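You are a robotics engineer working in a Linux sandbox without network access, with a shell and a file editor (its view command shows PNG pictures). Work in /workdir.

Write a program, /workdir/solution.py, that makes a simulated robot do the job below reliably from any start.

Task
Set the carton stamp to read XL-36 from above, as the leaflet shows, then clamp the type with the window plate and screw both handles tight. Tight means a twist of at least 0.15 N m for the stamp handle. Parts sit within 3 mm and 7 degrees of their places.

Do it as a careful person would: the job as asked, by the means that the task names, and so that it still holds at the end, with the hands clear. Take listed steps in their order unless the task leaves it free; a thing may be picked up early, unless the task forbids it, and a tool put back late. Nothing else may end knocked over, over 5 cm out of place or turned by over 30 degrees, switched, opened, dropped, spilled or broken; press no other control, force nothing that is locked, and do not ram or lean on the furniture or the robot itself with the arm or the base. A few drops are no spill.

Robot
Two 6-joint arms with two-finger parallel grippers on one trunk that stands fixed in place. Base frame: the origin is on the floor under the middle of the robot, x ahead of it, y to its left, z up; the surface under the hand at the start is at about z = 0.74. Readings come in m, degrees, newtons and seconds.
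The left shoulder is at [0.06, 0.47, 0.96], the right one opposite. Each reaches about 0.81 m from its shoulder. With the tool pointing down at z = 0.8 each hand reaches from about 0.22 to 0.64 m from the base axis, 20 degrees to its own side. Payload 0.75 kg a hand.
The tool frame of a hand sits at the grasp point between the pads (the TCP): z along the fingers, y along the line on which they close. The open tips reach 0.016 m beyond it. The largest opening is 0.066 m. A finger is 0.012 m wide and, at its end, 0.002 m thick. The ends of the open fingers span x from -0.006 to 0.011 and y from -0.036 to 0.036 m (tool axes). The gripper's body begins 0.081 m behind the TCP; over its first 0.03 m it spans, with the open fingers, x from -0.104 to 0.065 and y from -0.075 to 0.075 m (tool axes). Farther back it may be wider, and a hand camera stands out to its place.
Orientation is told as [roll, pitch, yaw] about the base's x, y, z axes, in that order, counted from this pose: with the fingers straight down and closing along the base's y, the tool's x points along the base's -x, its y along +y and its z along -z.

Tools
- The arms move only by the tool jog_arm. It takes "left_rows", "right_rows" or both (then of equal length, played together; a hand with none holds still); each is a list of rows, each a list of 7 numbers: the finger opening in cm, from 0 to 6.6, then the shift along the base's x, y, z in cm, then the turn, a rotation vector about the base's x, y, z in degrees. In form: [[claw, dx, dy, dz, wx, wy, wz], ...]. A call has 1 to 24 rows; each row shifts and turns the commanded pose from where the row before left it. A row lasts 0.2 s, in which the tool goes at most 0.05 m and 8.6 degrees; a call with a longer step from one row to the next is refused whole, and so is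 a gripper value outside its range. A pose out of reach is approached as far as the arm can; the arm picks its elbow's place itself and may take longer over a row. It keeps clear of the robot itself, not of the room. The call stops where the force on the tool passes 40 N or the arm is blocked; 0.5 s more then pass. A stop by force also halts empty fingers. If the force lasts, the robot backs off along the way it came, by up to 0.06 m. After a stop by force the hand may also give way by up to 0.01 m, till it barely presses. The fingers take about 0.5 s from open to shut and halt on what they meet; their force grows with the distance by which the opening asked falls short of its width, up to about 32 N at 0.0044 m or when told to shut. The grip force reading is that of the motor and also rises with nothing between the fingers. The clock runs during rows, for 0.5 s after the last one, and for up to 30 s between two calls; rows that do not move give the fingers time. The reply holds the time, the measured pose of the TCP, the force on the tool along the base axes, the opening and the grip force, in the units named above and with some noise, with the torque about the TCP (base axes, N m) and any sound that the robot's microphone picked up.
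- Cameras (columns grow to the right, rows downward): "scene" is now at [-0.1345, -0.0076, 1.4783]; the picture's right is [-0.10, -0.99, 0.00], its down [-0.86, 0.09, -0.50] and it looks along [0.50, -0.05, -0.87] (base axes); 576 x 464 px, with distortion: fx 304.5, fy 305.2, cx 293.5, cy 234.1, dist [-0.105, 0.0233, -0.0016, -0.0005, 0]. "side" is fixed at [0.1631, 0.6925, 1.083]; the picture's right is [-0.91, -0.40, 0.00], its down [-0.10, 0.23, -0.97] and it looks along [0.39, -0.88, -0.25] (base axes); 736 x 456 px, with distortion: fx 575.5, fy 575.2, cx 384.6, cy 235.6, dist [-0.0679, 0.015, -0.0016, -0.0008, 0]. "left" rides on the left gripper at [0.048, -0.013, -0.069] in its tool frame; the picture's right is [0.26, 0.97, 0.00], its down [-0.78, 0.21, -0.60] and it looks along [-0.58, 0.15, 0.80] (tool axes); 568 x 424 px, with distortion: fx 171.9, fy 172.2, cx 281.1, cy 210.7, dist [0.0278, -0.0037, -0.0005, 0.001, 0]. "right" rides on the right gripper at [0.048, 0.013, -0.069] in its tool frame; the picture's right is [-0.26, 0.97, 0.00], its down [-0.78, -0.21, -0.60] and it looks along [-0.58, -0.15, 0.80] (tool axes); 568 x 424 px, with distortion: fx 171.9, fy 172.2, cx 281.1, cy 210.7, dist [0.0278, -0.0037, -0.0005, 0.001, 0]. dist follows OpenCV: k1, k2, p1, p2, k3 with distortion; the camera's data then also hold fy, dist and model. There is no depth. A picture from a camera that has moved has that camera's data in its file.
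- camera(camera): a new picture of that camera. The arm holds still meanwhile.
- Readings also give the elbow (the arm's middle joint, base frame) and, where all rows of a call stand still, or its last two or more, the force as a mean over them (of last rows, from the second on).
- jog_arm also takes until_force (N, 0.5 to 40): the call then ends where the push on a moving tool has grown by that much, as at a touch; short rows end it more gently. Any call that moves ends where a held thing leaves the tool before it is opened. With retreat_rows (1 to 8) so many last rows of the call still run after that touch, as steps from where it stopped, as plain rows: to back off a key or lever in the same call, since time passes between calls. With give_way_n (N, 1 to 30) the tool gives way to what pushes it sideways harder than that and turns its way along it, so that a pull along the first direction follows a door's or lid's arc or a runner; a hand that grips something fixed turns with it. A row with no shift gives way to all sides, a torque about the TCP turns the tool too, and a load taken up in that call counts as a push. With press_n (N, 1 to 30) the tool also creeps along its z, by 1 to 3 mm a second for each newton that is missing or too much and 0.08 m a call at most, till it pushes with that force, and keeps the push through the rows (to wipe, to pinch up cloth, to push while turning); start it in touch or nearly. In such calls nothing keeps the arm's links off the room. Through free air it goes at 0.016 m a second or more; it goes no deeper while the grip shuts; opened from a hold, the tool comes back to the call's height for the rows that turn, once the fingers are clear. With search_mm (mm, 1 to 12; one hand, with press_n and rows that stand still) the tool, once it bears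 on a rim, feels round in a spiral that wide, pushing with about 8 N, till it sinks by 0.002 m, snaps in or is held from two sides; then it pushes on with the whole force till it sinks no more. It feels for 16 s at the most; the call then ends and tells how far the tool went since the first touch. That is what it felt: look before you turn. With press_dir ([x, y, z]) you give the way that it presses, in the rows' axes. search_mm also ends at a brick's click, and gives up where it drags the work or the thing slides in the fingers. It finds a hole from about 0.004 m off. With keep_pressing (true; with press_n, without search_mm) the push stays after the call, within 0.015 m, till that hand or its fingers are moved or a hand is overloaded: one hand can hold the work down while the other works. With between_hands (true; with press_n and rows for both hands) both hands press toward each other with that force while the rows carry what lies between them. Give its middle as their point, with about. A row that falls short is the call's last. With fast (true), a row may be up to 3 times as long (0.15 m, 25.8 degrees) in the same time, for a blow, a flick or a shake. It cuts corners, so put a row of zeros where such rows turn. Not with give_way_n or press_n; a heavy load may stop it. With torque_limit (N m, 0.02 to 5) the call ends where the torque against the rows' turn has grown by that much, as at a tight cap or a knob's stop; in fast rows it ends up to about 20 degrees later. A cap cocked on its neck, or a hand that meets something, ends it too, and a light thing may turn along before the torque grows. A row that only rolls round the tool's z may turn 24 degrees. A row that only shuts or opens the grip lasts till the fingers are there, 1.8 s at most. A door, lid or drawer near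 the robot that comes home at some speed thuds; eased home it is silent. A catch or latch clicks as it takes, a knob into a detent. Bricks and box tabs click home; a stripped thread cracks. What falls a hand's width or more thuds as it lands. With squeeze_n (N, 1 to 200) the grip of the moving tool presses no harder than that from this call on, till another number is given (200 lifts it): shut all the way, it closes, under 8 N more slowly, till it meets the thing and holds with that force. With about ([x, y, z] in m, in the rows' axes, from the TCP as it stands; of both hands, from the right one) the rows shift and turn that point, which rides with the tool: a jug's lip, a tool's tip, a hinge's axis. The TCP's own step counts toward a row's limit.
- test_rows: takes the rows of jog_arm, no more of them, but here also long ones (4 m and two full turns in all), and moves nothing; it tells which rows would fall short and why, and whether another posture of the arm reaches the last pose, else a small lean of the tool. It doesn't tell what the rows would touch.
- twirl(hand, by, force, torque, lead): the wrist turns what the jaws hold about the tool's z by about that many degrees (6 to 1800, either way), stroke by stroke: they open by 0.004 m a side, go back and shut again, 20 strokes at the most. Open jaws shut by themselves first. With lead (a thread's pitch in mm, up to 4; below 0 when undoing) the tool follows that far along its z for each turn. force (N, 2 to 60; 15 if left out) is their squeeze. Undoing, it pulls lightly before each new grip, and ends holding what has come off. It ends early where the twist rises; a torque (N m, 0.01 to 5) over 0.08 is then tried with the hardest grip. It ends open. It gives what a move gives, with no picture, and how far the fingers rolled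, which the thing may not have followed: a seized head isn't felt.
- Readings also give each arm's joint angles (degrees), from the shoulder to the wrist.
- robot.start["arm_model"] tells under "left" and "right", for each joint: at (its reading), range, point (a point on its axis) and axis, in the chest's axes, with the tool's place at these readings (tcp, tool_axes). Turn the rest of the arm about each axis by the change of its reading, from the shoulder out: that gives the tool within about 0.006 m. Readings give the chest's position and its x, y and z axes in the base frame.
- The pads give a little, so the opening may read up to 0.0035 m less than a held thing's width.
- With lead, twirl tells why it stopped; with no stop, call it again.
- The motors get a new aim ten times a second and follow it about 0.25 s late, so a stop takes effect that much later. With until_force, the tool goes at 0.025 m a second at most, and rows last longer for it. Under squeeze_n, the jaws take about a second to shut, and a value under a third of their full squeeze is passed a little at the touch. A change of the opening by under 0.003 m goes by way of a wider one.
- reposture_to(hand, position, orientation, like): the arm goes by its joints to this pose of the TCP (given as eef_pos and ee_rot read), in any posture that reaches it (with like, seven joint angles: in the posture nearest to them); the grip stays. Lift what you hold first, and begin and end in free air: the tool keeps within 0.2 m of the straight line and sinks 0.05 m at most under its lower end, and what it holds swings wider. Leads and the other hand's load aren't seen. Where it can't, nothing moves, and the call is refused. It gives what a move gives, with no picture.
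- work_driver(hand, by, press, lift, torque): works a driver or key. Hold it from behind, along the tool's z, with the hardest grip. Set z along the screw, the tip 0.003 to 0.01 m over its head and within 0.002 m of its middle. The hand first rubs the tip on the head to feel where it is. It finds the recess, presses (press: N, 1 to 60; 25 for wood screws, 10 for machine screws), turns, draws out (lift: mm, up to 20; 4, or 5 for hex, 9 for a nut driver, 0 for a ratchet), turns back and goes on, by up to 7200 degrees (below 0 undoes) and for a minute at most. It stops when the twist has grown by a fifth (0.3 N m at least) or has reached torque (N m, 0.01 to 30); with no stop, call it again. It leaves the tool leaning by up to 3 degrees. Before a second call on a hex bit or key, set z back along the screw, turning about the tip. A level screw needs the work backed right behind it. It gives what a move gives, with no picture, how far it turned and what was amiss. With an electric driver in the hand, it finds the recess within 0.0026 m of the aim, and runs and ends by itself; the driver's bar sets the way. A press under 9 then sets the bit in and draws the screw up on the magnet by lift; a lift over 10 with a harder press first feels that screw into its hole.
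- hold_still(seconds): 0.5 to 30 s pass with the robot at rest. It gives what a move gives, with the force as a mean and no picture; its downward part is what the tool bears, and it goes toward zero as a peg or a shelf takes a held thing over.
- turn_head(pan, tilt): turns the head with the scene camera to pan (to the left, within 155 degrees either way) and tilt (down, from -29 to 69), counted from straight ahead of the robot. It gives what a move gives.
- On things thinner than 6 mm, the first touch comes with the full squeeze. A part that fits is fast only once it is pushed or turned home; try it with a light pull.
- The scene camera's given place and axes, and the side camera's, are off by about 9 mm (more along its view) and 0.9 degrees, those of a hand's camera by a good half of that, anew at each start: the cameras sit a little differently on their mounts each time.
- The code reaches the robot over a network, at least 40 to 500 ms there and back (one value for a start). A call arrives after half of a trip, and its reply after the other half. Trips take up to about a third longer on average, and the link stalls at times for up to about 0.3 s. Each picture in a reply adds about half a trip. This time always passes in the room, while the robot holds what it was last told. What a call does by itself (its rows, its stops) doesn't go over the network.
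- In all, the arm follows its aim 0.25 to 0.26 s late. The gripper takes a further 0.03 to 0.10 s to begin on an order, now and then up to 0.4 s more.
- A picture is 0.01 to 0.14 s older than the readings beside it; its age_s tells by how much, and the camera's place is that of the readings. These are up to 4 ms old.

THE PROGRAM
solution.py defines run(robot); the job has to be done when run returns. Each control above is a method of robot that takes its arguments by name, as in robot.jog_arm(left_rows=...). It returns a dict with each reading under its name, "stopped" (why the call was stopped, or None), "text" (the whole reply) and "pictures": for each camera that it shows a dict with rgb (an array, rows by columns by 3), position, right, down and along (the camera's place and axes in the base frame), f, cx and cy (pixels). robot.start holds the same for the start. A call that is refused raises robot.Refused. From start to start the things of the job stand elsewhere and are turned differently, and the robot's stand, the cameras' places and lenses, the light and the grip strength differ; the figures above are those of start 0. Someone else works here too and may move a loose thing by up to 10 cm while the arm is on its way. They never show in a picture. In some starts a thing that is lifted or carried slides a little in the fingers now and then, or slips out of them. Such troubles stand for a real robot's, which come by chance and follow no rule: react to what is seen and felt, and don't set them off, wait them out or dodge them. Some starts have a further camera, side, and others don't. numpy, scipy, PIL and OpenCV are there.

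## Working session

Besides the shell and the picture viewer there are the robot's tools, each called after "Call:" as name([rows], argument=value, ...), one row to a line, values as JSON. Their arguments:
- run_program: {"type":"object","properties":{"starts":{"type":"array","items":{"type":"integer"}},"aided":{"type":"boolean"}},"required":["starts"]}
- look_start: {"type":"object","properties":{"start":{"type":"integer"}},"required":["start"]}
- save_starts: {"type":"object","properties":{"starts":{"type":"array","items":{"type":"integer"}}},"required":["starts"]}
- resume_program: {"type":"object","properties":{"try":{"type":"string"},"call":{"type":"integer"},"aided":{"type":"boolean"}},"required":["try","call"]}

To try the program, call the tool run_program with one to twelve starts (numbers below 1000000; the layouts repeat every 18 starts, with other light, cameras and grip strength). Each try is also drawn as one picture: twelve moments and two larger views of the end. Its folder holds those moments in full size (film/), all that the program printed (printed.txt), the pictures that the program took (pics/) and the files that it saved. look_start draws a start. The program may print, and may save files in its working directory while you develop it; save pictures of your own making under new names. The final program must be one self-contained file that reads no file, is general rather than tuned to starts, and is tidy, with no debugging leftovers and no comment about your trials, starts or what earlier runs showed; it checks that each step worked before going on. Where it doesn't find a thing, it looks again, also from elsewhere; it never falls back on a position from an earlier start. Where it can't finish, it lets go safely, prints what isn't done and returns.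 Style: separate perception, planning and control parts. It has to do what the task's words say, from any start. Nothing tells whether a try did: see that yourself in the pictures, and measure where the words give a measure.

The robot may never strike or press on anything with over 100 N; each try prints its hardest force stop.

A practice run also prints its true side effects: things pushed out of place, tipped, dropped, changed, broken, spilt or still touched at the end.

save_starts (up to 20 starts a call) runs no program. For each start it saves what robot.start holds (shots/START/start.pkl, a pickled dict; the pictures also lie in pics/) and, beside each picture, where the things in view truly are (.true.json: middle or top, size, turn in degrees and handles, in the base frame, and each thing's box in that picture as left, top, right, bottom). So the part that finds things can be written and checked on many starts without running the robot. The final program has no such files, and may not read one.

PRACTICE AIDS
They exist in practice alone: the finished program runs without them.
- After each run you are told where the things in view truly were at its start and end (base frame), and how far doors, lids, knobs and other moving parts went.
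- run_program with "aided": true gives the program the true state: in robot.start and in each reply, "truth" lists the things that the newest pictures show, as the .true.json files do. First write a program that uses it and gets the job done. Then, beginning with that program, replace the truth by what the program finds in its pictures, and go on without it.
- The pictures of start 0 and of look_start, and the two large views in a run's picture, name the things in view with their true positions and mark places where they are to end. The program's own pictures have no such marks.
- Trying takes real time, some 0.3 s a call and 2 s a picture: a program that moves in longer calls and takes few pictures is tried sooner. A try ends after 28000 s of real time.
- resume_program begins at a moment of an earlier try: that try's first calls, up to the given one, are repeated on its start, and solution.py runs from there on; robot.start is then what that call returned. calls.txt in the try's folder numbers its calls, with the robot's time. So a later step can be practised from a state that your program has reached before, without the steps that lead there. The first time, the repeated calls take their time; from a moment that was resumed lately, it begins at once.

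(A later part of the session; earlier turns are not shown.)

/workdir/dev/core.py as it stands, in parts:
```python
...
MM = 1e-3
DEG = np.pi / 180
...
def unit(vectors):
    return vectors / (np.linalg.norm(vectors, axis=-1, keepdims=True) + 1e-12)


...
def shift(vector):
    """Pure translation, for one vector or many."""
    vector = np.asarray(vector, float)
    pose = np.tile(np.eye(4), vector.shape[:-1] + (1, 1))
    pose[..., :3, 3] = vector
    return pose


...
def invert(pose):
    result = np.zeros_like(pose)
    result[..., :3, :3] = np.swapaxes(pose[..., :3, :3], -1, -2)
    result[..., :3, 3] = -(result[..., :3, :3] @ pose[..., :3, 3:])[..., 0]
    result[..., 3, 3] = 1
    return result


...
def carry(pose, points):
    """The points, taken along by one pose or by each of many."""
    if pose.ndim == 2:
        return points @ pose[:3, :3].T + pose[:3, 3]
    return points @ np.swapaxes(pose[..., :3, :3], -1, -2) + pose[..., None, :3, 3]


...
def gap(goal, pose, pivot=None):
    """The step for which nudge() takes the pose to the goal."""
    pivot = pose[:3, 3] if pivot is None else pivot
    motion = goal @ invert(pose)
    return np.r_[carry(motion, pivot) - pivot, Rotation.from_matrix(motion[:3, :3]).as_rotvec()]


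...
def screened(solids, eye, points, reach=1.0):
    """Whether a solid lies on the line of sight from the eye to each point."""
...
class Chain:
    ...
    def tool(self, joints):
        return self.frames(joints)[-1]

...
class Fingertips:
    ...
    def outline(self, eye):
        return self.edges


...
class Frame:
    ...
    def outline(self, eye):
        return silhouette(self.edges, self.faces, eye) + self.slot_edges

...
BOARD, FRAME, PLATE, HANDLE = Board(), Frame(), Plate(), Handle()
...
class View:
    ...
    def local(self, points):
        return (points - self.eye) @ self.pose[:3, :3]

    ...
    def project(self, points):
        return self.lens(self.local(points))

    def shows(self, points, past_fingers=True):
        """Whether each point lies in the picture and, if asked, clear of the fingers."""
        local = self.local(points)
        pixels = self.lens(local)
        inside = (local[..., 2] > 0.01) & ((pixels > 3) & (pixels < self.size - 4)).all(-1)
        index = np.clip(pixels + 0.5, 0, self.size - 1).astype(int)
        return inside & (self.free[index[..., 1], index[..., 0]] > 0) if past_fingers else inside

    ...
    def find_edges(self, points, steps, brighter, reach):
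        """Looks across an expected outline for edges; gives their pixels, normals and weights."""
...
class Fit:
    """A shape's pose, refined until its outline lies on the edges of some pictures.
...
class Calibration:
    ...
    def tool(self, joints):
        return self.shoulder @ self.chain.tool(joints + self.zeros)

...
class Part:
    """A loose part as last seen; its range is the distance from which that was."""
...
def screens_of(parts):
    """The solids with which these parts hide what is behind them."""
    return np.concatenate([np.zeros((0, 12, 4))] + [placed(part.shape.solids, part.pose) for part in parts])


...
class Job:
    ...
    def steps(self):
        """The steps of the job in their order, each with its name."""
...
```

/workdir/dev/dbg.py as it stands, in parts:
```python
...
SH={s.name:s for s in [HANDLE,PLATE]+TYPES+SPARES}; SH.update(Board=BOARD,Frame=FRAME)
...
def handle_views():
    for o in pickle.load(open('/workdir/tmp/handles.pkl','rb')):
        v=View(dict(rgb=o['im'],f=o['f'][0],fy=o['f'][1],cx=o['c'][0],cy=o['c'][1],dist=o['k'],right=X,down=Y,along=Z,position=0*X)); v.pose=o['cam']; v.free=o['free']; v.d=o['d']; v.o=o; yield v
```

```bash
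cd /workdir; cat src/h_workcell.py
```

```text
# ======================================================================================
# Control: looking, picking up and setting down
# ======================================================================================

class Workcell:
    """Both arms at the board. One works at a time while the other is parked."""

    PARKED = np.array([5, -10, 105, 0, 85, 5]) * DEG
    HEAD_POSES = [(0, 50), (0, 58), (-15, 50), (15, 50), (0, 42)]
    FIRST_LOOKS = [(-0.03, 0.08, 0.27), (-0.06, 0.17, 0.2), (0, 0.03, 0.19), (0.02, 0.13, 0.23), (-0.07, 0.05, 0.21)]
    OVERVIEWS = [(-0.12, 0), (0.08, 0), (-0.15, -0.2), (0.08, -0.25), (-0.05, -0.38), (-0.22, -0.35),
                 (-0.15, 0.2), (0.1, 0.25), (-0.03, 0.38), (-0.24, 0)]

    def __init__(self, robot):
        self.robot = robot
        self.arms = [Arm(robot, name) for name in ("left", "right")]
        self.site = self.active = self.hold = None
        self.last_seen = {}

    def get_ready(self):
        """Finds the board, calibrates both arms on it and takes stock of the parts."""
        for arm in self.arms:
            arm.reposture(self.PARKED)
        for pan, tilt in self.HEAD_POSES:
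            self.robot.turn_head(pan=pan, tilt=tilt)
            board = find_board(View(self.robot.camera(camera="scene")["pictures"]["scene"]))
            if board is not None:
                break
        else:
            raise Trouble("the stamp is not in sight")
        self.site = Site(board)
        for arm in self.arms:
            arm.calibration = Calibration(arm.chain, invert(board) @ arm.shoulder, arm.mount)
        for arm in self.arms:
            self._calibrate(arm)

    def _calibrate(self, arm):
        shots, calibration = [], arm.calibration
        for x, y, distance in self.FIRST_LOOKS:
            tool = viewpoint(arm, self.site.solids(), np.array([x, -y * arm.chain.sign, 0]), distance)
            if tool is not None:
                self.go(arm, tool)
                shots.append((arm.picture(), arm.joints))
            if len(shots) < 3 or not calibration.learn_mount([view for view, _ in shots], arm.opening):
                continue
            located = []
            for view, joints in shots * 2:
                self._cover(arm, view)
                calibration.forget(joints)
                located.append(calibration.locate(view, joints, self.site.landmarks, screens_of(self.site.loose)))
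            good = [view for (view, _), found in zip(shots, located[len(shots):]) if found]
            if len(good) >= 3:
                for view in good:
                    self.site.update(view)
                trace("calibrated", arm.name, len(shots), calibration.errors[:6] / DEG, calibration.errors[12:15] / MM)
                return
        raise Trouble(f"the {arm.name} hand's camera cannot find the stamp")

    @staticmethod
    def _cover(arm, view):
        view.cover([carry(invert(arm.calibration.mount), piece) for piece in arm.hand.in_sight(arm.opening)])

    def _load(self):
        return carry(invert(self.hold.grasp), self.hold.shape.skin) if self.hold else NO_POINTS

    def park(self):
        if self.active:
            self.go(self.active, self.active.calibration.tool(self.PARKED))
            self.active = None

    def go(self, arm, tool):
        """Takes a hand over everything to a pose in free air."""
        if self.active is not arm:
            self.park()
        self.active = arm
        arm.travel(route(arm, self.site, tool, self._load()), 0.15 if self.hold else 0.25)

    def go_over(self, arm, tool):
        """Takes a hand to where it can come straight down to a pose."""
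        self.go(arm, hovering(arm, self.site, tool, self._load()))

    def rise(self):
        """Lifts the working hand straight up, clear of everything loose."""
        arm = self.active
        arm.go(paced(arm.chain, lifting(arm, hovering(arm, self.site, arm.tool, self._load())), 0.08))

    def look(self, take_stock=True):
        """Takes a picture with the working hand and learns what it can; gives the view."""
        arm, site = self.active, self.site
        if self.hold and not self.hold.firm:
            raise Trouble(f"the {self.hold.shape.name} slipped out")
        view = arm.picture()
        self._cover(arm, view)
        held = [self.hold.part] if self.hold else []
        screens = screens_of(site.loose + site.seated + held)
        arm.calibration.glance(view, arm.joints, np.concatenate([screens, placed(FRAME.solids, site.frame)]))
        site.track_frame(view, held)
        before = arm.tool  # dev
        located = arm.calibration.locate(view, arm.joints, site.landmarks, screens)
        trace("look", view, arm, located, gap(view.pose, before @ arm.calibration.mount) / spreads(1, 1))
        if self.hold:
            self.hold.measure(view, site.screens(site.seated))
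        if take_stock:
            site.update(view, held)
        return view

    def look_at(self, target, distance, sideways=None):
        """Looks at a point with the handier of the two hands; gives the view or None."""
        def remoteness(arm):
            return np.linalg.norm((arm.calibration.shoulder[:3, 3] - target)[:2]) - 0.1 * (arm is self.active)

        for arm in sorted(self.arms, key=remoteness):
            tool = viewpoint(arm, self.site.solids(), target, distance, sideways)
            if tool is not None:
                arm.aperture = WIDEST_OPENING
                self.go(arm, tool)
                return self.look()
        return None

    def _inspect(self, part):
        """Recognises a part afresh from close by."""
        part.range, part.visited = np.inf, True
        self.look_at(part.centre, 0.125)
        for other in self.site.loose:
            if other.range < NEAR + 0.02 and np.linalg.norm(other.centre - part.centre) < 0.03:
                other.inspected = other.visited = True

    def _candidate(self, shape):
        """Inspects the known parts that may be of this shape; gives the first that holds good, or None."""
        for _ in range(12):
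            alike = [part for part in self.site.loose if part.shape.colour == shape.colour
                     and (part.inspected or not part.visited)
                     and (part.shape is shape or not (part.inspected and part.stands))]
            if not alike:
                break
            part = min(alike, key=lambda part: (not part.stands, part.shape is not shape, not part.inspected))
            if part.inspected:
                return part
            self._inspect(part)
        return None

    def find(self, shape):
        """The loose part of this shape or, if that may be it, a type that has to be stood up first."""
        targets = [np.array([x, y, 0]) for x, y in self.OVERVIEWS]
        targets = [self.last_seen[shape]] + targets if shape in self.last_seen else targets
        for distance, sideways in ((0.19, None), (0.17, -X), (0.17, Y), (0.17, -Y)):
            for target in targets:
                part = self._candidate(shape)
                if part:
                    return part
                self.look_at(target, distance, sideways)
            for part in self.site.loose:
                part.inspected = part.visited = False
        raise Lost(f"the {shape.name} is not to be found")

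    def pick(self, part, move):
        """Picks a part up, unless a last look shows that the move has to be planned anew."""
        arm, planned, tool = move.arm, part.pose, move.source @ move.grasp
        narrowest = (move.width if part.shape is PLATE else span(part, tool)) + FINGER_ROOM
        roomy = crowding(arm, self.site.solids(None if part.shape is PLATE else part), tool, narrowest + 8 * MM) < 1
        arm.aperture = min(narrowest + 8 * MM * roomy, WIDEST_OPENING)
        self.go_over(arm, tool)
        self.look()
        tool = part.pose @ invert(planned) @ tool
        if (part not in self.site.loose or np.linalg.norm(part.centre - carry(planned, part.shape.centre)) > 6 * MM
                or crowding(arm, self.site.solids(part), tool, narrowest - 2 * MM) == np.inf):
            return False
        arm.glide(shift(7 * MM * Z) @ tool, 0.07)
        arm.glide(tool, 0.03)
        arm.settle(tool, Hold.PADS, spreads(1.2, 1.5), 2)
        trace("at grasp", gap(arm.tool, tool) / spreads(1, 1))
        if np.linalg.norm(gap(arm.tool, tool)[:3]) > 4.5 * MM:
            raise Trouble(f"something keeps the fingers from the {part.shape.name}")
        arm.grip(0)
        self.last_seen[part.shape] = part.centre
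        hold = Hold(arm, part.shape, move.grasp @ invert(tool) @ arm.tool, move.width)
        trace("gripped", arm.opening / MM, move.width / MM)
        if not (hold.firm and arm.opening < narrowest - 5 * MM):
            part.inspected = part.visited = False
            raise Trouble(f"the fingers missed the {part.shape.name}")
        self.site.loose.remove(part)
        self.hold = hold
        self.rise()
        return True

    def carry_over(self, pose):
        """Brings the held part over a place and looks how it sits in the fingers."""
        self.go_over(self.hold.arm, pose @ self.hold.grasp)
        self.look()

    def can_place(self, pose):
        """Whether the hand can bring the part to the pose as it holds it now."""
        hold = self.hold
        return (reach_costs(hold.arm, pose[None], hold.grasp[None], 20 * DEG)[0, 0]
                + crowding(hold.arm, self.site.solids(), pose @ hold.grasp, hold.width + FINGER_ROOM - 2 * MM)) < np.inf

    def release(self):
        """Opens the fingers and lifts the hand; gives the part that it leaves."""
        hold, part = self.hold, self.hold.part
        self.last_seen[part.shape] = part.centre
        self.hold = None
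        hold.arm.grip(min(hold.arm.opening + FINGER_ROOM, WIDEST_OPENING))
        self.rise()
        return part

    def set_down(self, pose=None):
        """Sets the held part down in this pose or, failing that, wherever there is room."""
        hold = self.hold
        for _ in range(4):
            if pose is None:
                pose = plan_put_down(hold.arm, self.site, hold.part, hold.grasp, hold.width)
            if pose is None:
                break
            self.carry_over(pose)
            if self.can_place(pose) and clearance(screens_of(self.site.loose), carry(pose, hold.shape.skin)) > 4 * MM:
                hold.move(shift(8 * MM * Z) @ pose, 0.07)
                hold.move(shift(-1.5 * MM * Z) @ pose, 0.02, free=False)
                trace("set down", gap(hold.part.pose, pose) / spreads(1, 1))
                part = self.release()
                part.pose = shift((part.centre - carry(pose, part.shape.centre)) * (1, 1, 0)) @ pose
                self.site.loose.append(part)
                return part
            pose = None
        raise Trouble(f"there is no room to set the {hold.shape.name} down")

    def recover(self):
        """After a mishap: sets down what is still held and lifts the open hand."""
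        arm = self.active
        if self.hold and self.hold.firm:
            self.rise()
            self.set_down()
        elif arm:
            if self.hold:
                self.last_seen[self.hold.shape] = self.hold.part.centre * (1, 1, 0)
                self.hold = None
            arm.grip(min(max(arm.aperture, arm.opening + FINGER_ROOM), WIDEST_OPENING))
            self.rise()


class Screwing:
    """Turns a handle that sits on its stud, stroke by stroke, and keeps count of its height."""

    OPEN = 2 * BULB_RADIUS + 12 * MM
    PRESS = 1.5 * MM
    STEP = 7 * DEG
    FIRM_TWIST = 0.16
    LONGEST_PULL = 2.5 * MM

    def __init__(self, cell, handle):
        self.cell, self.handle = cell, handle
        self.arm, self.grasp, self.sweep = plan_stroke(cell.arms, cell.site, handle)
        self.angle = None

    def _path(self, start, end):
        """Postures between two angles of the stroke.

        Going forward they follow the thread down. They also draw the stud towards its first
        place on the board, so that the loose frame does not wander.
        """
        angles = np.linspace(start, end, 2 + int(abs(end - start) / (3 * DEG)))
        sinks = (end > start) * ((angles - start) / (2 * np.pi) * THREAD_PITCH
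                                 + self.PRESS * np.minimum(angles / (20 * DEG), 1))
        place = self.handle.pose[:3, 3]
        pull = carry(invert(self.cell.site.frame), place) - place
        pull = unit(pull) * min(np.linalg.norm(pull), self.LONGEST_PULL)
        tools = (shift(np.outer(angles / self.sweep, pull) - np.outer(sinks, Z))
                 @ self.handle.pose @ spin(Z, -angles) @ self.grasp)
        return paced(self.arm.chain, self.arm.calibration.joints(tools), 0.2)

    def _take_hold(self):
        """Grips the handle at the start of a stroke, coming from above or from the end of the last one."""
        cell, arm = self.cell, self.arm
        if self.angle is None:
            arm.aperture = self.OPEN
            cell.go_over(arm, self.handle.pose @ self.grasp)
            cell.look(take_stock=False)
            arm.glide(self.handle.pose @ self.grasp, 0.04)
        else:
            arm.grip(self.OPEN)
            arm.go(self._path(self.angle, 0))
            cell.look(take_stock=False)
        arm.settle(self.handle.pose @ self.grasp, Hold.PADS, spreads(1.2, 1.5), 3)
        if np.linalg.norm(gap(arm.tool, self.handle.pose @ self.grasp)[:3]) > 4.5 * MM:
            raise Trouble("something keeps the fingers from a handle")
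        arm.grip(0)
        self.angle = 0

    def _turn(self, by, **options):
        """Turns the handle by this angle, or what the stroke has left; gives the twist that it takes."""
        arm = self.arm
        if self.angle is None or self.sweep - self.angle < self.STEP:
            self._take_hold()
        if abs(arm.opening - 2 * BULB_RADIUS + 1.5 * MM) > 2.5 * MM:
            raise Trouble("a handle slips from the fingers")
        before, path = arm.tool, self._path(self.angle, min(self.angle + by, self.sweep))
        last_but_one = path[-4] if len(path) > 3 else arm.joints
        stopped = arm.follow(path, free=False, **options)
        turned = (20 * DEG - gap(arm.tool, before)[5]) % (2 * np.pi) - 20 * DEG
        self.angle = self.angle + turned if stopped else min(self.angle + by, self.sweep)
        self.handle.pose = shift(-turned / (2 * np.pi) * THREAD_PITCH * Z) @ self.handle.pose
        trace("turn", turned / DEG, "z %.2f twist %.2f" % (self.handle.pose[2, 3] / MM, arm.twist(last_but_one)), arm.opening / MM, stopped or "")
        if stopped and "torque" not in stopped:
            raise Trouble(f"the {arm.name} arm stopped: {stopped}")
        return np.inf if stopped else arm.twist(last_but_one)

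    def _let_go(self):
        self.arm.adrift = True
        self.arm.grip(self.OPEN)
        self.cell.rise()

    def run_down(self, height):
        """Spins the handle down until its foot is at this height, or until it gets stiff."""
        while self.handle.pose[2, 3] > height + 0.05 * THREAD_PITCH:
            angle = (self.handle.pose[2, 3] - height) / THREAD_PITCH * 2 * np.pi
            if self._turn(angle, torque_limit=self.FIRM_TWIST) > self.FIRM_TWIST:
                if self._turn(self.STEP) + self._turn(self.STEP) > self.FIRM_TWIST:
                    break
        self._let_go()

    def tighten(self, twist):
        """Turns the handle in small steps until it takes this twist, or stays firm while the fingers slip."""
        step = self.STEP * (1 if twist > self.FIRM_TWIST else 2)
        last, firm_steps = self._turn(step), 0
        for _ in range(round(4 * np.pi / step)):
            reading = self._turn(step)
            level, last = (last + reading) / 2, reading
            firm_steps += level > self.FIRM_TWIST
            if level > twist or firm_steps == 6:
                self._let_go()
                return
        raise Trouble("a handle does not come tight")
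```

```bash
cd /workdir; cat src/i_job.py; cat build.py dev/t.py dev/ed.py dev/dbg.py
```

```text
# ======================================================================================
# The job
# ======================================================================================

class Job:
    """Sets the types, lays the plate on them and screws the handles down.

    Places are poses in the axes of the stamp frame, so they follow it when it is moved.
    """

    PLATE_TOP = TYPE_TOP + PLATE_THICKNESS
    SNUG, TIGHT = 0.1, 0.26
    SEARCH = np.array([(0, 0), (-1, 0), (1, 0), (0, -1), (0, 1), (-2, 0), (2, 0)]) * 1.3 * MM
    MISHAPS_PER_STEP = 8

    def __init__(self, robot):
        self.cell, self.setbacks = Workcell(robot), (Trouble, robot.Refused)
        self.avoided, self.done = [], 0

    def steps(self):
        """The steps of the job in their order, each with its name."""
        steps = [("finding the stamp", self.cell.get_ready)]
        edge = SLOT_LENGTH / 2
        for shape in TYPES:
            place = shift((edge - shape.width / 2) * Y) @ spin(Z, -np.pi / 2)
            steps.append((f"setting the type {shape.name}", partial(self.install, shape, place, self.set_type)))
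            edge -= shape.width + 0.15 * MM
        steps.append(("laying the window plate", partial(self.install, PLATE, shift(TYPE_TOP * Z), self.lay_plate)))
        for side, y in (("left", STUD_Y), ("right", -STUD_Y)):
            steps.append((f"fitting the {side} handle",
                          partial(self.install, HANDLE, shift([0, y, THREAD_START]), self.fit_handle)))
        for side, index in (("left", -2), ("right", -1)):
            steps.append((f"running the {side} handle down", partial(self.run_down, index)))
        for grade, twist in (("snug", self.SNUG), ("tight", self.TIGHT)):
            for side, index in (("right", -1), ("left", -2))[::1 if grade == "snug" else -1]:
                steps.append((f"turning the {side} handle {grade}", partial(self.tighten, index, twist)))
        return steps

    def carry_out(self):
        """Takes the steps in their order, and leaves the hands open and clear whatever happens."""
        steps = self.steps()
        try:
            for name, step in steps[self.done:]:
                trace("step", name)
                self.persist(step)
                self.done, self.avoided = self.done + 1, []
        except (Lost, *self.setbacks) as trouble:
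            print(f"Stopped because {trouble}. Not done: {'; '.join(name for name, _ in steps[self.done:])}.")
        self.cell.recover()
        self.cell.park()

    def persist(self, step):
        """Takes a step; after a mishap it frees the hand and begins the step again."""
        for mishaps in itertools.count():
            try:
                if mishaps:
                    self.cell.recover()
                return step()
            except self.setbacks as trouble:
                trace("mishap", trouble)
                if mishaps == self.MISHAPS_PER_STEP:
                    raise

    def install(self, shape, place, seat):
        """Brings the part of a shape to its place, by as many regrasps as that needs."""
        cell = self.cell
        for _ in range(16):
            part = cell.find(shape)
            frame = cell.site.frame
            goal = frame @ shift(3 * MM * Z * (shape is PLATE)) @ place
            part, move = plan_move(cell.arms, cell.site, part, goal, self.avoided)
            trace("move", part.shape.name, move.arm.name, move.final, part.centre / MM, part.stands, move.target[:3, 3] / MM)
            self.avoided.append((move.arm, move.source @ move.grasp))
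            if not cell.pick(part, move):
                self.avoided.pop()
            elif move.final:
                return seat(shift(place[:3, 3]) @ turn_of(invert(frame) @ move.target))
            else:
                self.avoided.clear()
                left = cell.set_down(move.target)
                left.inspected = left.visited = part.stands and move.square
        raise Trouble(f"the {shape.name} does not get to its place")

    def enter(self, place, rim, spread, approach=np.zeros(2)):
        """Brings the foot of the held part over its place, and just past a rim of this height."""
        cell, hold = self.cell, self.cell.hold

        def at(height, offset):
            return cell.site.frame @ shift(np.r_[offset, height - place[2, 3]]) @ place

        def check_hold():
            if not (hold.seen and cell.can_place(at(max(place[2, 3], rim - 14 * MM), approach))):
                raise Trouble(f"the {hold.shape.name} sits badly in the fingers")

        cell.carry_over(at(place[2, 3], approach))
        check_hold()
        hold.move(at(rim + 4 * MM, approach), 0.05)
        cell.look(take_stock=False)
        for offset in self.SEARCH:
            check_hold()
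            hold.settle(at(rim + 3 * MM, offset), spread)
            trace("aligned", gap(hold.part.pose, at(rim + 3 * MM, offset)) / spreads(1, 1))
            hold.move(at(rim - 5.5 * MM, offset), 0.012, free=False)
            trace("lowered", gap(hold.part.pose, at(rim, 0 * offset)) / spreads(1, 1))
            cell.look(take_stock=False)
            foot = hold.shape.corners[hold.shape.corners[:, 2] == 0]
            trace("foot", carry(hold.part.pose, foot)[:, 2].max() / MM - rim / MM)
            if carry(hold.part.pose, foot)[:, 2].max() < rim - 2.2 * MM:
                return
            hold.move(at(rim + 4 * MM, offset), 0.02)
        raise Trouble(f"the {hold.shape.name} does not go in")

    def accept(self, place, slack):
        """Lets go of the held part and checks with a look that it sits in its place."""
        cell, site = self.cell, self.cell.site
        part = cell.release()
        part.pose = site.frame @ place
        site.seated.append(part)
        view = cell.look(take_stock=False)
        fit = find_seated(part, view, site.screens(site.seated[:-1]))
        if fit is None or (abs(gap(invert(site.frame) @ fit.pose, place)) > slack).any():
            site.seated.pop()
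            raise Trouble(f"the {part.shape.name} is not in its place")
        if part.shape is not HANDLE:
            part.pose = fit.pose
        part.inspected = True

    def set_type(self, place):
        """Lowers the held type into the slot with some room and slides it up to the one before."""
        hold, site = self.cell.hold, self.cell.site
        room = min((place[1, 3] - hold.shape.width / 2 + SLOT_LENGTH / 2) / 2, 4 * MM)
        entry = shift(-room * Y) @ place
        self.enter(entry, FRAME_TOP, spreads((0.5, 0.5 if room < 2 * MM else 1.2, 1.8), 1), (0, room - 4 * MM))
        hold.move(site.frame @ shift(0.5 * MM * Z) @ entry, 0.03, free=False)
        hold.move(site.frame @ shift([0, 2 * MM if room > 2 * MM else 0, -MM]) @ place, 0.015, free=False)
        trace("slid", gap(hold.part.pose, site.frame @ place) / spreads(1, 1))
        self.accept(place, spreads((2, 2.5, 2), 5))

    def lay_plate(self, place):
        """Threads the held plate on both studs and lets it down on the types."""
        hold, site = self.cell.hold, self.cell.site
        self.enter(place, STUD_TOP, spreads((0.4, 0.4, 1.8), (0.5, 1, 0.25)))
        hold.move(site.frame @ shift(3 * MM * Z) @ place, 0.02, free=False)
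        trace("plate down", gap(hold.part.pose, site.frame @ place) / spreads(1, 1))
        self.accept(place, spreads(2, (1.5, 4, 3)))

    def fit_handle(self, place):
        """Puts the held handle on its stud."""
        hold, site = self.cell.hold, self.cell.site
        self.enter(place, STUD_TOP, spreads((0.4, 0.4, 1.8), (1.2, 1.2, 5)))
        hold.move(site.frame @ shift(-1.5 * MM * Z) @ place, 0.012, free=False)
        trace("handle down", gap(hold.part.pose, site.frame @ place) / spreads(1, 1))
        self.accept(shift(place[:3, 3]), spreads((2.5, 2.5, 3), (8, 8, 180)))

    def run_down(self, index):
        Screwing(self.cell, self.cell.site.seated[index]).run_down(self.PLATE_TOP + 0.3 * MM)

    def tighten(self, index, twist):
        Screwing(self.cell, self.cell.site.seated[index]).tighten(twist)


def run(robot):
    Job(robot).carry_out()
import glob,sys,re
text='\n\n\n'.join(open(f).read().strip('\n') for f in sorted(glob.glob('/workdir/src/*.py')))+'\n'
open('/workdir/dev/core.py','w').write(text+'\n\ndef trace(*a): pass\n')
if len(sys.argv)>1 and sys.argv[1]=='final':
    text=''.join(l for l in text.splitlines(True) if not re.match(r'\s*trace\(',l) and not l.rstrip().endswith('# dev'))
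    open('/workdir/solution.py','w').write(text)
elif len(sys.argv)>1: open('/workdir/solution.py','w').write(text+'\n\n'+open('/workdir/dev/rec.py').read()+'\n\n'+open(sys.argv[1]).read()+(f'''
def main(robot):
    job=resume('/workdir/runs/{sys.argv[2]}/state_{sys.argv[3]}.pkl'); {sys.argv[4] if len(sys.argv)>4 else 'pass'}
    job.carry_out()
''' if len(sys.argv)>2 else ''))
# tracing tail: trace() goes to trace.txt, views to views.pkl, job state to state_N.pkl
np.set_printoptions(precision=1,suppress=True,linewidth=220)
import os as _os, traceback as _tb
_R=None; _F=open('trace.txt','w'); _V=[]; _J=[]; _t0=_time.time()
def trace(tag,*a):
    if tag=='look':
        v,arm=a[:2]; h=_J[0].cell.hold; site=_J[0].cell.site
        _V.append(dict(n=_R.n,pose=v.pose,tool=arm.tool,opening=arm.opening,mount=arm.calibration.mount,ok=a[2],frame=site.frame,held=h and (h.shape.name,h.part.pose),loose=[(p.shape.name,p.pose,p.range) for p in site.loose],seated=[(p.shape.name,p.pose) for p in site.seated]))
        _pickle.dump(_V,open('views.pkl','wb')); a=(len(_V)-1,arm.name[0])+a[2:]
    if tag in('step','move','mishap'): save_state()
    print(f"{_R.n:4d} {_R.last['time']:5.0f} {tag}",*[np.round(x,1) if isinstance(x,(float,np.floating)) else x for x in a],file=_F,flush=True)
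_SH={s.name:s for s in [HANDLE,PLATE]+TYPES+SPARES}; _SH.update(Board=BOARD,Frame=FRAME)
_CL=('Assembly','Job','Workcell','Arm','Chain','Calibration','Site','Part','Hold','Landmarks','Outline')
class _P(_pickle.Pickler):
    def persistent_id(s,o):
        if o is _R: return 'robot'
        if o is _R.Refused: return 'refused'
        if isinstance(o,Shape): return 'shape'+o.name
        if o is BOARD or o is FRAME: return 'shape'+type(o).__name__
        if isinstance(o,Hand): return 'hand%d'%(o is _J[0].cell.arms[1].hand)
        if isinstance(o,dict) and 'pictures' in o: return 'reply'
        if o is Trouble: return 'trouble'
class _U(_pickle.Unpickler):
    def persistent_load(s,k): return _R if k=='robot' else Trouble if k=='trouble' else _R.Refused if k=='refused' else _R.start if k=='reply' else Hand(1 if k=='hand1' else -1) if k[:4]=='hand' else _SH[k[5:]]
    def find_class(s,m,n): return globals()[n] if n in _CL else super().find_class(m,n)
def save_state():
    import sys,types
    m=sys.modules.setdefault(Job.__module__,types.ModuleType(Job.__module__))
    for k in _CL: setattr(m,k,globals()[k])
    _P(open(f'state_{_R.n}.pkl','wb')).dump(_J[0])
_run=run; _init=Job.__init__
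def _job_init(s,robot): _init(s,robot); _J.append(s)
Job.__init__=_job_init
def resume(path):
    job=_U(open(path,'rb')).load(); _J.append(job); return job
def run(robot):
    global _R
    _R=Recorder(robot)
    try: (main if 'main' in globals() else _run)(_R)
    except Exception: print(_tb.format_exc()[-900:]); print(_tb.format_exc(),file=_F,flush=True)
    L=open('trace.txt').read().splitlines()
    print('calls',_R.n,'sim',_R.last['time'],'real %.0f'%(_time.time()-_t0),'mishaps',[l[11:70] for l in L if ' mishap ' in l])
def edit(p,*pairs):
    p='/workdir/src/'+p+'.py' if '/' not in p else p
    s=open(p).read()
    for a,b in pairs:
        if isinstance(a,tuple):
            i=s.index(a[0]); assert s.count(a[0])==1,(p,a[0],s.count(a[0])); j=len(s) if a[1] is None else s.index(a[1],i); s=s[:i]+b+s[j:]
        else:
            assert s.count(a)==1,(p,a,s.count(a)); s=s.replace(a,b)
    open(p,'w').write(s)
import sys; sys.path.insert(0,'/workdir/dev')
import pickle, time
from core import *
import core
np.set_printoptions(precision=2,suppress=True,linewidth=200)
def canvas(v,z=2,gamma=0.75): return cv2.resize((255*(v.image[...,::-1]/255)**gamma).astype(np.uint8),None,fx=z,fy=z,interpolation=cv2.INTER_CUBIC)
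def overlay(im,v,shape,pose,z=2,col=(0,255,0),screens=()):
    eye=carry(invert(pose),v.eye); o=shape.outline(eye); o=o[~screened(shape.solids,eye,o.points)]; P=carry(pose,o.points); P=P[v.shows(P)]; P=P[~screened(screens,v.eye,P)]
    for u in (v.project(P)+.5)*z-.5: cv2.circle(im,tuple(int(round(a*8)) for a in u),5,col,-1,cv2.LINE_AA,3)
    return im
def sheet(ims,n,path='/workdir/tmp/a.png',scale=1):
    h=max(i.shape[0] for i in ims); w=max(i.shape[1] for i in ims); ims=[cv2.copyMakeBorder(i,0,h-i.shape[0],0,w-i.shape[1],0) for i in ims]
    ims+= [0*ims[0]]*((-len(ims))%n); o=np.vstack([np.hstack(ims[i:i+n]) for i in range(0,len(ims),n)])
    cv2.imwrite(path,o if scale==1 else cv2.resize(o,None,fx=scale,fy=scale,interpolation=cv2.INTER_AREA))
def tool_read(r,h):
    T=shift(r[h+'_eef_pos']); T[:3,:3]=Rotation.from_euler('xyz',r[h+'_ee_rot'],degrees=True).as_matrix()@np.diag([-1.,1,-1]); return T
def load(run):
    import glob
    f=open(glob.glob(f'/workdir/runs/{run.rstrip("/")}{"" if run.endswith("/") else "*"}/log.pkl')[0],'rb'); out=[]
    try:
        while True: out.append(pickle.load(f))
    except (EOFError,pickle.UnpicklingError): pass
    return out[0],out[1:]
def views(run):
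    import glob
    st,log=load(run); out=[]
    for d in pickle.load(open(glob.glob(f'/workdir/runs/{run.rstrip("/")}{"" if run.endswith("/") else "*"}/views.pkl')[0],'rb')):
        log2=[l for l in log if 'refused' not in l[2]]
        n,k,r=log2[d['n']-1]; v=View(r['pictures'][k['camera']]); v.pose=d['pose']; v.d=d; v.truth=r.get('truth'); v.hand=Hand(1 if k['camera']=='right' else -1)
        v.cover([carry(invert(d['mount']),p) for p in v.hand.in_sight(d['opening'])]); out.append(v)
    return st,out
def crop(v,p,half=50,z=4,gamma=.75):
    u=v.project(np.array(p)); im=cv2.getRectSubPix(v.image,(2*half,2*half),tuple(u)); return cv2.resize((255*(im[...,::-1]/255)**gamma).astype(np.uint8),None,fx=z,fy=z,interpolation=cv2.INTER_CUBIC)
class FakeRobot:
    def __init__(s,st): s.start=st
def replay(run):
    """yields (name, arm, view, d) with joints as read"""
    import glob
    st,log=load(run); log=[l for l in log if 'refused' not in l[2]]; arms={n:Arm(FakeRobot(st),n) for n in('left','right')}
    D={d['n']:d for d in pickle.load(open(glob.glob(f'/workdir/runs/{run.rstrip("/")}{"" if run.endswith("/") else "*"}/views.pkl')[0],'rb'))}
    for i,(n,k,r) in enumerate(log):
        if 'time' in r:
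            for a in arms.values(): a._read(r)
        if n=='camera' and k['camera']=='scene' and arms['left'].calibration is None:
            B=find_board(View(r['pictures']['scene']))
            for a in arms.values(): a.calibration=Calibration(a.chain,invert(B)@a.shoulder,a.mount)
        elif n=='camera' and k['camera'] in arms:
            a=arms[k['camera']]; a.robot.camera=lambda camera:r; v=a.picture(); v.d=D.get(i+1,{}); yield a,v
def survey():
    for run,L in pickle.load(open('/workdir/tmp/survey.pkl','rb')).items():
        for im,f,c,k,pose,free,d in L:
            v=View(dict(rgb=im,f=f[0],fy=f[1],cx=c[0],cy=c[1],dist=k,right=X,down=Y,along=Z,position=0*X)); v.pose=pose; v.free=free; v.d=d; v.run=run; yield v
NAMES={'letter x type':0,'letter l type':1,'dash type':2,'figure three type':3,'figure six type':4}
def shape_of(name): return TYPES[NAMES[name]] if name in NAMES else PLATE if 'plate' in name else HANDLE
def crop_overlay(v,shape,pose,p,half=45,z=3,col=(0,255,0)):
    im=crop(v,p,half,z); u0=v.project(np.array(p)); eye=carry(invert(pose),v.eye); o=shape.outline(eye); o=o[~screened(shape.solids,eye,o.points)]
    for u in (v.project(carry(pose,o.points))-u0+half)*z-.5: cv2.circle(im,tuple(int(round(a*8)) for a in u),4,col,-1,cv2.LINE_AA,3)
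    return im
SH={s.name:s for s in [HANDLE,PLATE]+TYPES+SPARES}; SH.update(Board=BOARD,Frame=FRAME)
def state(run,n):
    import glob
    d=glob.glob(f'/workdir/runs/{run}*')[0]; st=pickle.load(open(d+'/log.pkl','rb')); R=FakeRobot(st); R.Refused=KeyError
    class U(pickle.Unpickler):
        def persistent_load(s,k): return R if k=='robot' else Trouble if k=='trouble' else KeyError if k=='refused' else st if k=='reply' else Hand(1 if k=='hand1' else -1) if k[:4]=='hand' else SH[k[5:]]
        def find_class(s,m,n): return getattr(core,n) if hasattr(core,n) and not m.startswith(('numpy','builtins','functools')) else super().find_class(m,n)
    return U(open(f'{d}/state_{n}.pkl','rb')).load()
def show(run,idx,n=3,z=1.1):
    V=views(run)[1]; ims=[]
    for i in idx:
        v=V[i]; d=v.d; im=canvas(v,z); parts=[Part(SH[a],p) for a,p in d['seated']]+[Part(SH[a],p) for a,p,_ in d['loose']]+([Part(SH[d['held'][0]],d['held'][1])] if d['held'] else [])
        scr=np.concatenate([BOARD.solids,screens_of(parts)]); overlay(im,v,FRAME,d['frame'],z,screens=scr)
        for p in parts: overlay(im,v,p.shape,p.pose,z,(0,0,255),scr)
        cv2.putText(im,f"{i} n{d['n']}",(5,18),0,.6,(0,255,255),2); ims.append(im)
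    sheet(ims,n)
def handle_views():
    for o in pickle.load(open('/workdir/tmp/handles.pkl','rb')):
        v=View(dict(rgb=o['im'],f=o['f'][0],fy=o['f'][1],cx=o['c'][0],cy=o['c'][1],dist=o['k'],right=X,down=Y,along=Z,position=0*X)); v.pose=o['cam']; v.free=o['free']; v.d=o['d']; v.o=o; yield v
```

```bash
cd /workdir; cat tmp/k0.py; cat tmp/h1.py; ls tmp/k*.py; ls runs | tail -12
```

```text
import sys,glob; sys.path.insert(0,'/workdir/dev')
from dbg import *
# collect compact crops of views that show a handle from the side (held or seated), with truth
out=[]
for d in sorted(glob.glob('/workdir/runs/02[56]_*')):
    r=d.split('/')[-1]; st,V=views(r+'/'); y0=[t for t in st['truth'] if t['name']=='stamp board'][0]['centre'][1]; O=np.array([.52,y0,.751])
    for i,v in enumerate(V):
        H=[('held',v.d['held'][1])] if v.d['held'] and v.d['held'][0]=='handle' else []
        H+=[('seated',p) for n,p in v.d['seated'] if n=='handle']+[('loose',p) for n,p,_ in v.d['loose'] if n=='handle']
        for kind,p in H:
            c=carry(p,HANDLE.centre)
            if np.linalg.norm(c-v.eye)>.135 or not v.shows(c): continue
            T=[t for t in v.truth if t['name']=='stamp handle']; t=min(T,key=lambda t:np.linalg.norm(t['centre']-c-O))
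            out.append(dict(run=r,i=i,kind=kind,pose=p,truth=t,O=O,im=v.image.astype(np.uint8),f=v.focal,c=v.centre,k=v.distortion,cam=v.pose,free=v.free,d=v.d))
pickle.dump(out,open('/workdir/tmp/handles.pkl','wb')); print(len(out),{k:sum(o['kind']==k for o in out) for k in('held','seated','loose')}); print(out[40]['truth'])
import sys,glob; sys.path.insert(0,'/workdir/dev')
from dbg import *
np.set_printoptions(precision=1)
INV={v:k for k,v in NAMES.items()}
# held estimate (before this view's measurement) against truth
for run in sys.argv[1:]:
  for d in sorted(glob.glob(f'/workdir/runs/{run}*')):
    r=d.split('/')[-1]; st,V=views(r+'/'); y0=[t for t in st['truth'] if t['name']=='stamp board'][0]['centre'][1]; O=np.array([.52,y0,.751]); out=[]; fr=[]
    for i,v in enumerate(V):
        t=[t for t in v.truth or [] if t['name']=='stamp frame']
        if t:
            e=np.r_[(v.d['frame'][:2,3]+O[:2]-t[0]['centre'][:2])/MM,np.degrees(np.arctan2(v.d['frame'][1,0],v.d['frame'][0,0]))-t[0]['yaw']-90]
            if abs(e).max()>1.6: fr.append(i)
        if not v.d['held']: continue
        n,p=v.d['held']; s=SH[n]; c=carry(p,s.centre)+O
        T=[t for t in v.truth if shape_of(t['name']) is s and (t['name'] in NAMES or 'plate' in t['name'] or 'handle' in t['name'])]
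        if not T: continue
        t=min(T,key=lambda t:np.linalg.norm(t['centre']-c)); e=(c-t['centre'])/MM
        if np.linalg.norm(e)>2.2: out.append(f"{i}{n[0]}{e}")
    print(r,'frame off:',fr,'held off:',*out)
tmp/k0.py
021_start2
022_start2
023_start2
024_start2
025_start0
025_start2
026_start1
026_start17
026_start3
026_start5
026_start7
026_start8
```

```bash
cd /workdir; cat > tmp/k2.py <<'E'
import sys; sys.path.insert(0,'/workdir/dev')
from dbg import *
V=list(handle_views()); print(V[40].o['truth'])
rows=[]
for v in V:
    o=v.o; t=o['truth']
    if o['kind']=='loose' and not Part(HANDLE,o['pose']).stands: continue
    if t.get('tilt',0)>3: continue
    P=shift(np.array(t['centre'])-o['O']-24.5*MM*Z)
    # lateral alignment by fit with depth pinned
    sight=unit((carry(P,HANDLE.centre)-v.eye)); a=unit(np.cross(sight,Z)); b=np.cross(sight,a)
    A=np.c_[a,b,sight]; cov=np.zeros((6,6)); cov[:3,:3]=A@np.diag(np.array([2,2,.05])**2*MM**2)@A.T; cov[3:,3:]=np.eye(3)*(.5*DEG)**2
    others=[Part(SH[n],p) for n,p in v.d['seated'] if n!='handle' or np.linalg.norm(p[:3,3]-o['pose'][:3,3])>.01]
    scr=np.concatenate([BOARD.solids,screens_of(others)])
    f=Fit(HANDLE,P,[v],cov,(3,2,1.5),scr,carry(P,HANDLE.centre))
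    if f.share<.6 or f.matched<20: continue
    eye=carry(invert(f.pose),v.eye); ol=HANDLE.outline(eye); ol=ol[v.shows(carry(f.pose,ol.points))]; ol=ol[~screened(HANDLE.solids,eye,ol.points)]; ol=ol[~screened(scr,v.eye,carry(f.pose,ol.points))]
    pts=carry(f.pose,ol.points); R=f.pose[:3,:3].T
    e,nr,s,dn=v.find_edges(pts,ol.steps@R,ol.brighter@R,2.5)
    px=v.project(pts); out=np.sign(((px-v.project(carry(f.pose,np.c_[0*ol.points[:,:2],ol.points[:,2].clip(.008,.040)])))*nr).sum(1))
    res=((e-px)*nr).sum(1)*out*v.local(pts)[:,2]/v.focal[0]/MM
    el=np.degrees(np.arcsin(-sight[2]))
    for z,r,ss in zip(ol.points[:,2]/MM,res,s):
        if ss>.4: rows.append((z,r,el,o['kind']=='held',*(A.T@gap(f.pose,P,carry(P,HANDLE.centre))[:3]/MM)))
rows=np.array(rows); print(len(rows), 'elev',np.percentile(rows[:,2],[5,25,50,75,95]))
for held in (0,1):
  print('held',held,'shift',np.median(rows[rows[:,3]==held,4:],0))
  for lo,hi in [(-.1,.1),(.1,3),(3,6),(6,9.9),(9.9,10.1),(10.1,14),(14,18),(18,22),(22,26.4),(26.4,26.6),(26.6,30),(30,35),(35,39.4),(39.4,39.6),(39.6,45.4),(45.4,45.6),(45.6,48.9),(48.9,49.1)]:
    m=(rows[:,0]>lo)&(rows[:,0]<=hi)&(rows[:,3]==held)
    if m.sum()>10: print(lo,hi,m.sum(),np.percentile(rows[m,1],[25,50,75]))
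E
python tmp/k2.py
```

```text
{'name': 'stamp handle', 'centre': [0.523, -0.084, 0.817], 'size': [0.032, 0.032, 0.049], 'yaw': 75.0, 'tilt': 0, 'foot_top_z': [0.792, 0.841]}
28784 elev [26.52 33.05 37.56 49.81 69.52]
held 0 shift [-0.45 -0.13  0.  ]
-0.1 0.1 3525 [-0.09 -0.01  0.05]
0.1 3 764 [-0.26 -0.13 -0.04]
3 6 734 [-0.35 -0.24 -0.11]
6 9.9 1040 [-0.29 -0.1   0.15]
9.9 10.1 1167 [0.01 0.16 0.52]
10.1 14 1151 [-0.32 -0.12  0.08]
14 18 1131 [-0.46 -0.34 -0.23]
18 22 752 [-0.25 -0.16 -0.06]
22 26.4 1130 [-0.07  0.01  0.11]
26.4 26.6 1652 [-0.19 -0.01  0.11]
26.6 30 836 [-0.14 -0.01  0.13]
30 35 1583 [-0.07  0.01  0.11]
35 39.4 1057 [-0.05  0.01  0.11]
39.4 39.6 1468 [-0.05  0.06  0.25]
39.6 45.4 1582 [-0.29 -0.    0.29]
45.4 45.6 2694 [-0.57 -0.24  0.06]
45.6 48.9 1091 [-0.27  0.01  0.45]
48.9 49.1 1375 [-0.4  -0.03  0.19]
held 1 shift [-0.2  -0.24  0.  ]
-0.1 0.1 851 [-0.1   0.    0.08]
0.1 3 154 [-0.49 -0.19 -0.04]
3 6 154 [-0.54 -0.26 -0.11]
6 9.9 228 [-0.45 -0.18  0.02]
9.9 10.1 193 [-0.23  0.06  0.23]
10.1 14 231 [-0.5  -0.24 -0.03]
14 18 225 [-0.45 -0.31 -0.19]
18 22 146 [-0.29 -0.13 -0.01]
22 26.4 139 [-0.04  0.06  0.17]
26.4 26.6 144 [-0.19 -0.05  0.02]
26.6 30 16 [-0.07 -0.01  0.02]
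30 35 32 [-0.01  0.05  0.15]
35 39.4 24 [-0.    0.03  0.14]
39.4 39.6 271 [-0.03  0.05  0.14]
39.6 45.4 52 [-0.31 -0.15  0.06]
45.4 45.6 356 [-0.4  -0.08  0.24]
45.6 48.9 367 [-0.29  0.04  0.43]
48.9 49.1 469 [-0.37 -0.08  0.17]
```

```bash
cd /workdir; cat > tmp/k3.py <<'E'
import sys; sys.path.insert(0,'/workdir/dev')
from dbg import *
np.set_printoptions(precision=1)
last=None
for v in handle_views():
    o=v.o
    if o['kind']!='held': continue
    t=o['truth']; tool=v.pose@invert(v.d['mount']); c=carry(invert(tool),np.array(t['centre'])-o['O'])/MM; e=carry(invert(v.d['tool'])@o['pose'],24.5*MM*Z)/MM
    print(o['run'][2:],o['i'],'true',c,'est-true',e-c,'tilt',t['tilt'],'est %.0f'%np.degrees(np.arccos(o['pose'][2,2])),'z',round(t['foot_top_z'][0]*1000-751),'tool %.0f'%np.degrees(np.arccos(-tool[2,2])))
E
python tmp/k3.py
```

```text
5_start0 59 true [ 0.1  0.2 13.8] est-true [-0.2 -0.3 -0.1] tilt 0 est 0 z 67 tool 35
5_start0 62 true [-0.4 -0.1 14.1] est-true [0.  0.4 0. ] tilt 0 est 0 z 67 tool 35
5_start0 65 true [-0.5 -0.4 14.7] est-true [0.4 0.7 0.2] tilt 0 est 0 z 65 tool 35
5_start0 68 true [-1.3 -0.5 12.8] est-true [0.3 0.4 0. ] tilt 0 est 0 z 66 tool 35
5_start0 71 true [ 8.9 -1.  14.5] est-true [-0.4  2.1 -0.6] tilt 0 est 0 z 67 tool 40
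5_start0 74 true [-1.4 -0.5 14.8] est-true [ 0.9  0.4 -0.1] tilt 0 est 0 z 67 tool 35
5_start0 75 true [-1.4 -0.3 14.2] est-true [0.3 0.3 0.1] tilt 1 est 0 z 50 tool 35
5_start0 76 true [-1.7  0.1 15.1] est-true [ 0.7 -0.1 -0.8] tilt 0 est 0 z 43 tool 35
5_start0 80 true [ 5.8 -0.2 16.8] est-true [ 0.2  1.1 -0.9] tilt 0 est 1 z 66 tool 11
5_start0 83 true [ 2.6 -0.6 16.1] est-true [-0.4  0.1 -0.1] tilt 0 est 0 z 68 tool 10
5_start0 84 true [ 2.   0.  16.7] est-true [-0.4  0.2  1.4] tilt 3 est 0 z 54 tool 8
5_start0 85 true [ 2.4 -0.7 16.2] est-true [-0.8  0.9  1.5] tilt 3 est 0 z 47 tool 8
5_start0 86 true [ 2.3  0.3 17. ] est-true [-0.5 -0.   0.9] tilt 2 est 1 z 44 tool 9
5_start2 47 true [ 6.3 -0.2 16. ] est-true [0.2 0.6 0.1] tilt 0 est 0 z 66 tool 15
5_start2 50 true [ 3.4 -0.1 16.3] est-true [-2.9  2.4  0.2] tilt 0 est 0 z 66 tool 15
5_start2 53 true [ 1.9 -0.8 16.1] est-true [-0.4  1.5 -0.6] tilt 0 est 0 z 67 tool 15
5_start2 56 true [ 2.7 -0.5 16.7] est-true [-0.6  1.8  0.4] tilt 1 est 0 z 66 tool 15
5_start2 61 true [ 4.1  0.1 16.3] est-true [-0.5 -1.4 -0. ] tilt 1 est 1 z 63 tool 14
5_start2 62 true [ 3.8 -0.4 15.9] est-true [ 0.1 -0.1  0.4] tilt 0 est 0 z 54 tool 15
5_start2 63 true [ 4.6 -0.1 16.2] est-true [-0.5 -1.2  3.6] tilt 18 est 3 z 62 tool 3
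5_start2 64 true [ 4.5 -0.4 15.7] est-true [ 0.9 -0.1  1.9] tilt 6 est 1 z 68 tool 9
5_start2 67 true [ 2.6 -0.7 15.5] est-true [-0.4  0.7  0. ] tilt 0 est 0 z 66 tool 15
5_start2 70 true [ 1.9 -0.4 16.9] est-true [-0.9  0.6 -0.4] tilt 0 est 0 z 68 tool 15
5_start2 71 true [ 2.1 -0.1 16.6] est-true [-1.1  0.1  1.4] tilt 5 est 0 z 55 tool 15
5_start2 72 true [ 2.6  0.2 17. ] est-true [-1.2 -0.   0.8] tilt 4 est 0 z 43 tool 14
5_start2 76 true [11.6  0.3 14.8] est-true [-1.7 -0.5 -0.1] tilt 0 est 0 z 66 tool 41
5_start2 79 true [ 5.5 -0.1 16. ] est-true [-1.1  0.7 -0.5] tilt 0 est 0 z 67 tool 0
5_start2 80 true [ 5.  -0.1 15.3] est-true [-1.4  0.3  0.5] tilt 5 est 0 z 52 tool 5
5_start2 81 true [ 5.3 -0.3 15.4] est-true [-0.6  0.   0.2] tilt 1 est 0 z 45 tool 1
6_start17 61 true [ 7.1 -0.1 14.3] est-true [0.7 0.7 0. ] tilt 0 est 1 z 70 tool 26
6_start17 62 true [ 7.3 -0.1 14.2] est-true [-0.9  0.2  0.8] tilt 3 est 0 z 48 tool 28
6_start17 63 true [ 7.3  0.4 14.9] est-true [-0.7 -0.1  0.5] tilt 3 est 0 z 47 tool 28
6_start17 64 true [ 6.7  0.5 14.4] est-true [0.  0.1 0.8] tilt 3 est 0 z 44 tool 28
6_start17 68 true [ 7.   0.8 15.1] est-true [ 0.8 -1.7 -0.2] tilt 0 est 0 z 65 tool 25
6_start17 69 true [ 7.6  0.1 15.3] est-true [-0.8  0.5 -0.8] tilt 1 est 0 z 54 tool 25
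6_start17 70 true [ 7.4  0.8 15.4] est-true [-0.7 -0.  -0.8] tilt 0 est 0 z 43 tool 25
6_start3 45 true [ 7.8  0.2 14.9] est-true [ 0.4 -0.9 -1. ] tilt 0 est 0 z 68 tool 26
6_start3 46 true [ 8.   0.  13.9] est-true [-0.6 -0.   0.9] tilt 1 est 0 z 51 tool 26
6_start3 47 true [ 7.4 -0.1 15. ] est-true [ 0.   0.  -0.2] tilt 1 est 0 z 44 tool 26
6_start3 52 true [ 9.3 -1.3 15.2] est-true [ 0.5  2.1 -0.4] tilt 1 est 0 z 67 tool 40
6_start3 55 true [ 7.3 -0.1 15.4] est-true [0.1 0.5 0.1] tilt 0 est 0 z 66 tool 25
6_start3 56 true [ 7.2 -0.3 15. ] est-true [0.6 0.3 0.8] tilt 1 est 0 z 54 tool 26
6_start3 57 true [ 8.  -0.  15.4] est-true [-0.6  0.1  0.6] tilt 0 est 0 z 43 tool 26
6_start5 60 true [ 9.4 -0.5 15.7] est-true [-0.9  1.2 -1.7] tilt 1 est 1 z 65 tool 35
6_start5 61 true [ 8.6 -0.1 15.4] est-true [-0.8  0.6  1.3] tilt 3 est 0 z 48 tool 37
6_start5 62 true [ 9.  -0.3 15.3] est-true [-1.6  0.3  6.8] tilt 0 est 0 z 50 tool 34
6_start5 63 true [ 9.2 -0.7 15.9] est-true [-1.9  1.1  1.6] tilt 4 est 1 z 47 tool 38
6_start5 64 true [ 9.2 -0.3 16. ] est-true [-2.2  0.5  1.7] tilt 5 est 0 z 47 tool 39
6_start5 65 true [ 9.2 -0.3 15.7] est-true [-1.9  0.6  2. ] tilt 4 est 0 z 47 tool 38
6_start5 66 true [ 8.9 -0.7 16.1] est-true [-1.6  1.2  1.8] tilt 4 est 0 z 47 tool 39
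6_start5 67 true [ 9.  -0.4 15.9] est-true [-1.6  0.9  2.3] tilt 4 est 1 z 47 tool 39
6_start5 71 true [ 8.7 -0.3 15.4] est-true [ 1.3 -0.5  0.6] tilt 1 est 0 z 65 tool 30
6_start5 72 true [ 8.8 -0.5 15.4] est-true [ 0.2  0.6 -0.8] tilt 1 est 0 z 52 tool 30
6_start5 73 true [ 9.1 -0.9 15.8] est-true [-1.   0.7  1.8] tilt 2 est 0 z 48 tool 32
6_start5 74 true [ 9.   0.1 15.8] est-true [-0.7 -0.2  1.4] tilt 2 est 1 z 48 tool 32
6_start5 75 true [ 9.3  0.1 15.6] est-true [-1.  -0.3  1.6] tilt 1 est 0 z 47 tool 31
6_start5 79 true [-5.3 -0.3  9. ] est-true [1.1 0.6 0.1] tilt 78 est 78 z 57 tool 7
6_start5 97 true [-2.4 -0.6 11.7] est-true [-0.3 -0.9  1.6] tilt 0 est 0 z 65 tool 44
6_start7 48 true [ 5.5 -0.1 15. ] est-true [ 0.8  0.  -0.1] tilt 0 est 0 z 69 tool 25
6_start7 49 true [ 6.1 -0.8 14.4] est-true [-0.3  0.6  1.6] tilt 0 est 0 z 52 tool 25
6_start7 50 true [ 6.5 -0.5 14.8] est-true [-0.7  0.4  1.6] tilt 1 est 0 z 47 tool 26
6_start7 54 true [10.2 -0.9 13.9] est-true [ 0.2  0.3 -0.3] tilt 1 est 0 z 65 tool 40
6_start7 57 true [ 6.7  0.1 15.6] est-true [-0.2  1.8  0.1] tilt 0 est 0 z 67 tool 25
6_start7 58 true [ 6.4 -0.4 15.7] est-true [ 0.1  0.5 -0.8] tilt 0 est 0 z 52 tool 25
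6_start7 59 true [ 6.8 -0.1 15.5] est-true [-0.  0. -1.] tilt 0 est 0 z 43 tool 25
6_start8 56 true [ 8.1 -0.5 13.1] est-true [-1.7  1.8  1.3] tilt 0 est 0 z 67 tool 25
6_start8 57 true [ 7.5 -0.9 13.5] est-true [0.2 0.6 0.4] tilt 1 est 0 z 52 tool 25
6_start8 58 true [ 7.1 -1.  13.2] est-true [-0.   0.6  1. ] tilt 3 est 1 z 48 tool 29
6_start8 59 true [ 8.1 -1.1 13.1] est-true [-1.2  0.7  1.3] tilt 3 est 0 z 44 tool 28
6_start8 65 true [ 6.8  0.  15.1] est-true [ 1.   0.  -0.2] tilt 1 est 0 z 66 tool 25
6_start8 66 true [ 6.8 -0.4 15.2] est-true [ 0.3  0.8 -1.2] tilt 0 est 0 z 53 tool 25
6_start8 67 true [ 7.6 -0.1 14.9] est-true [-0.5  0.5 -1.2] tilt 0 est 0 z 43 tool 25
```

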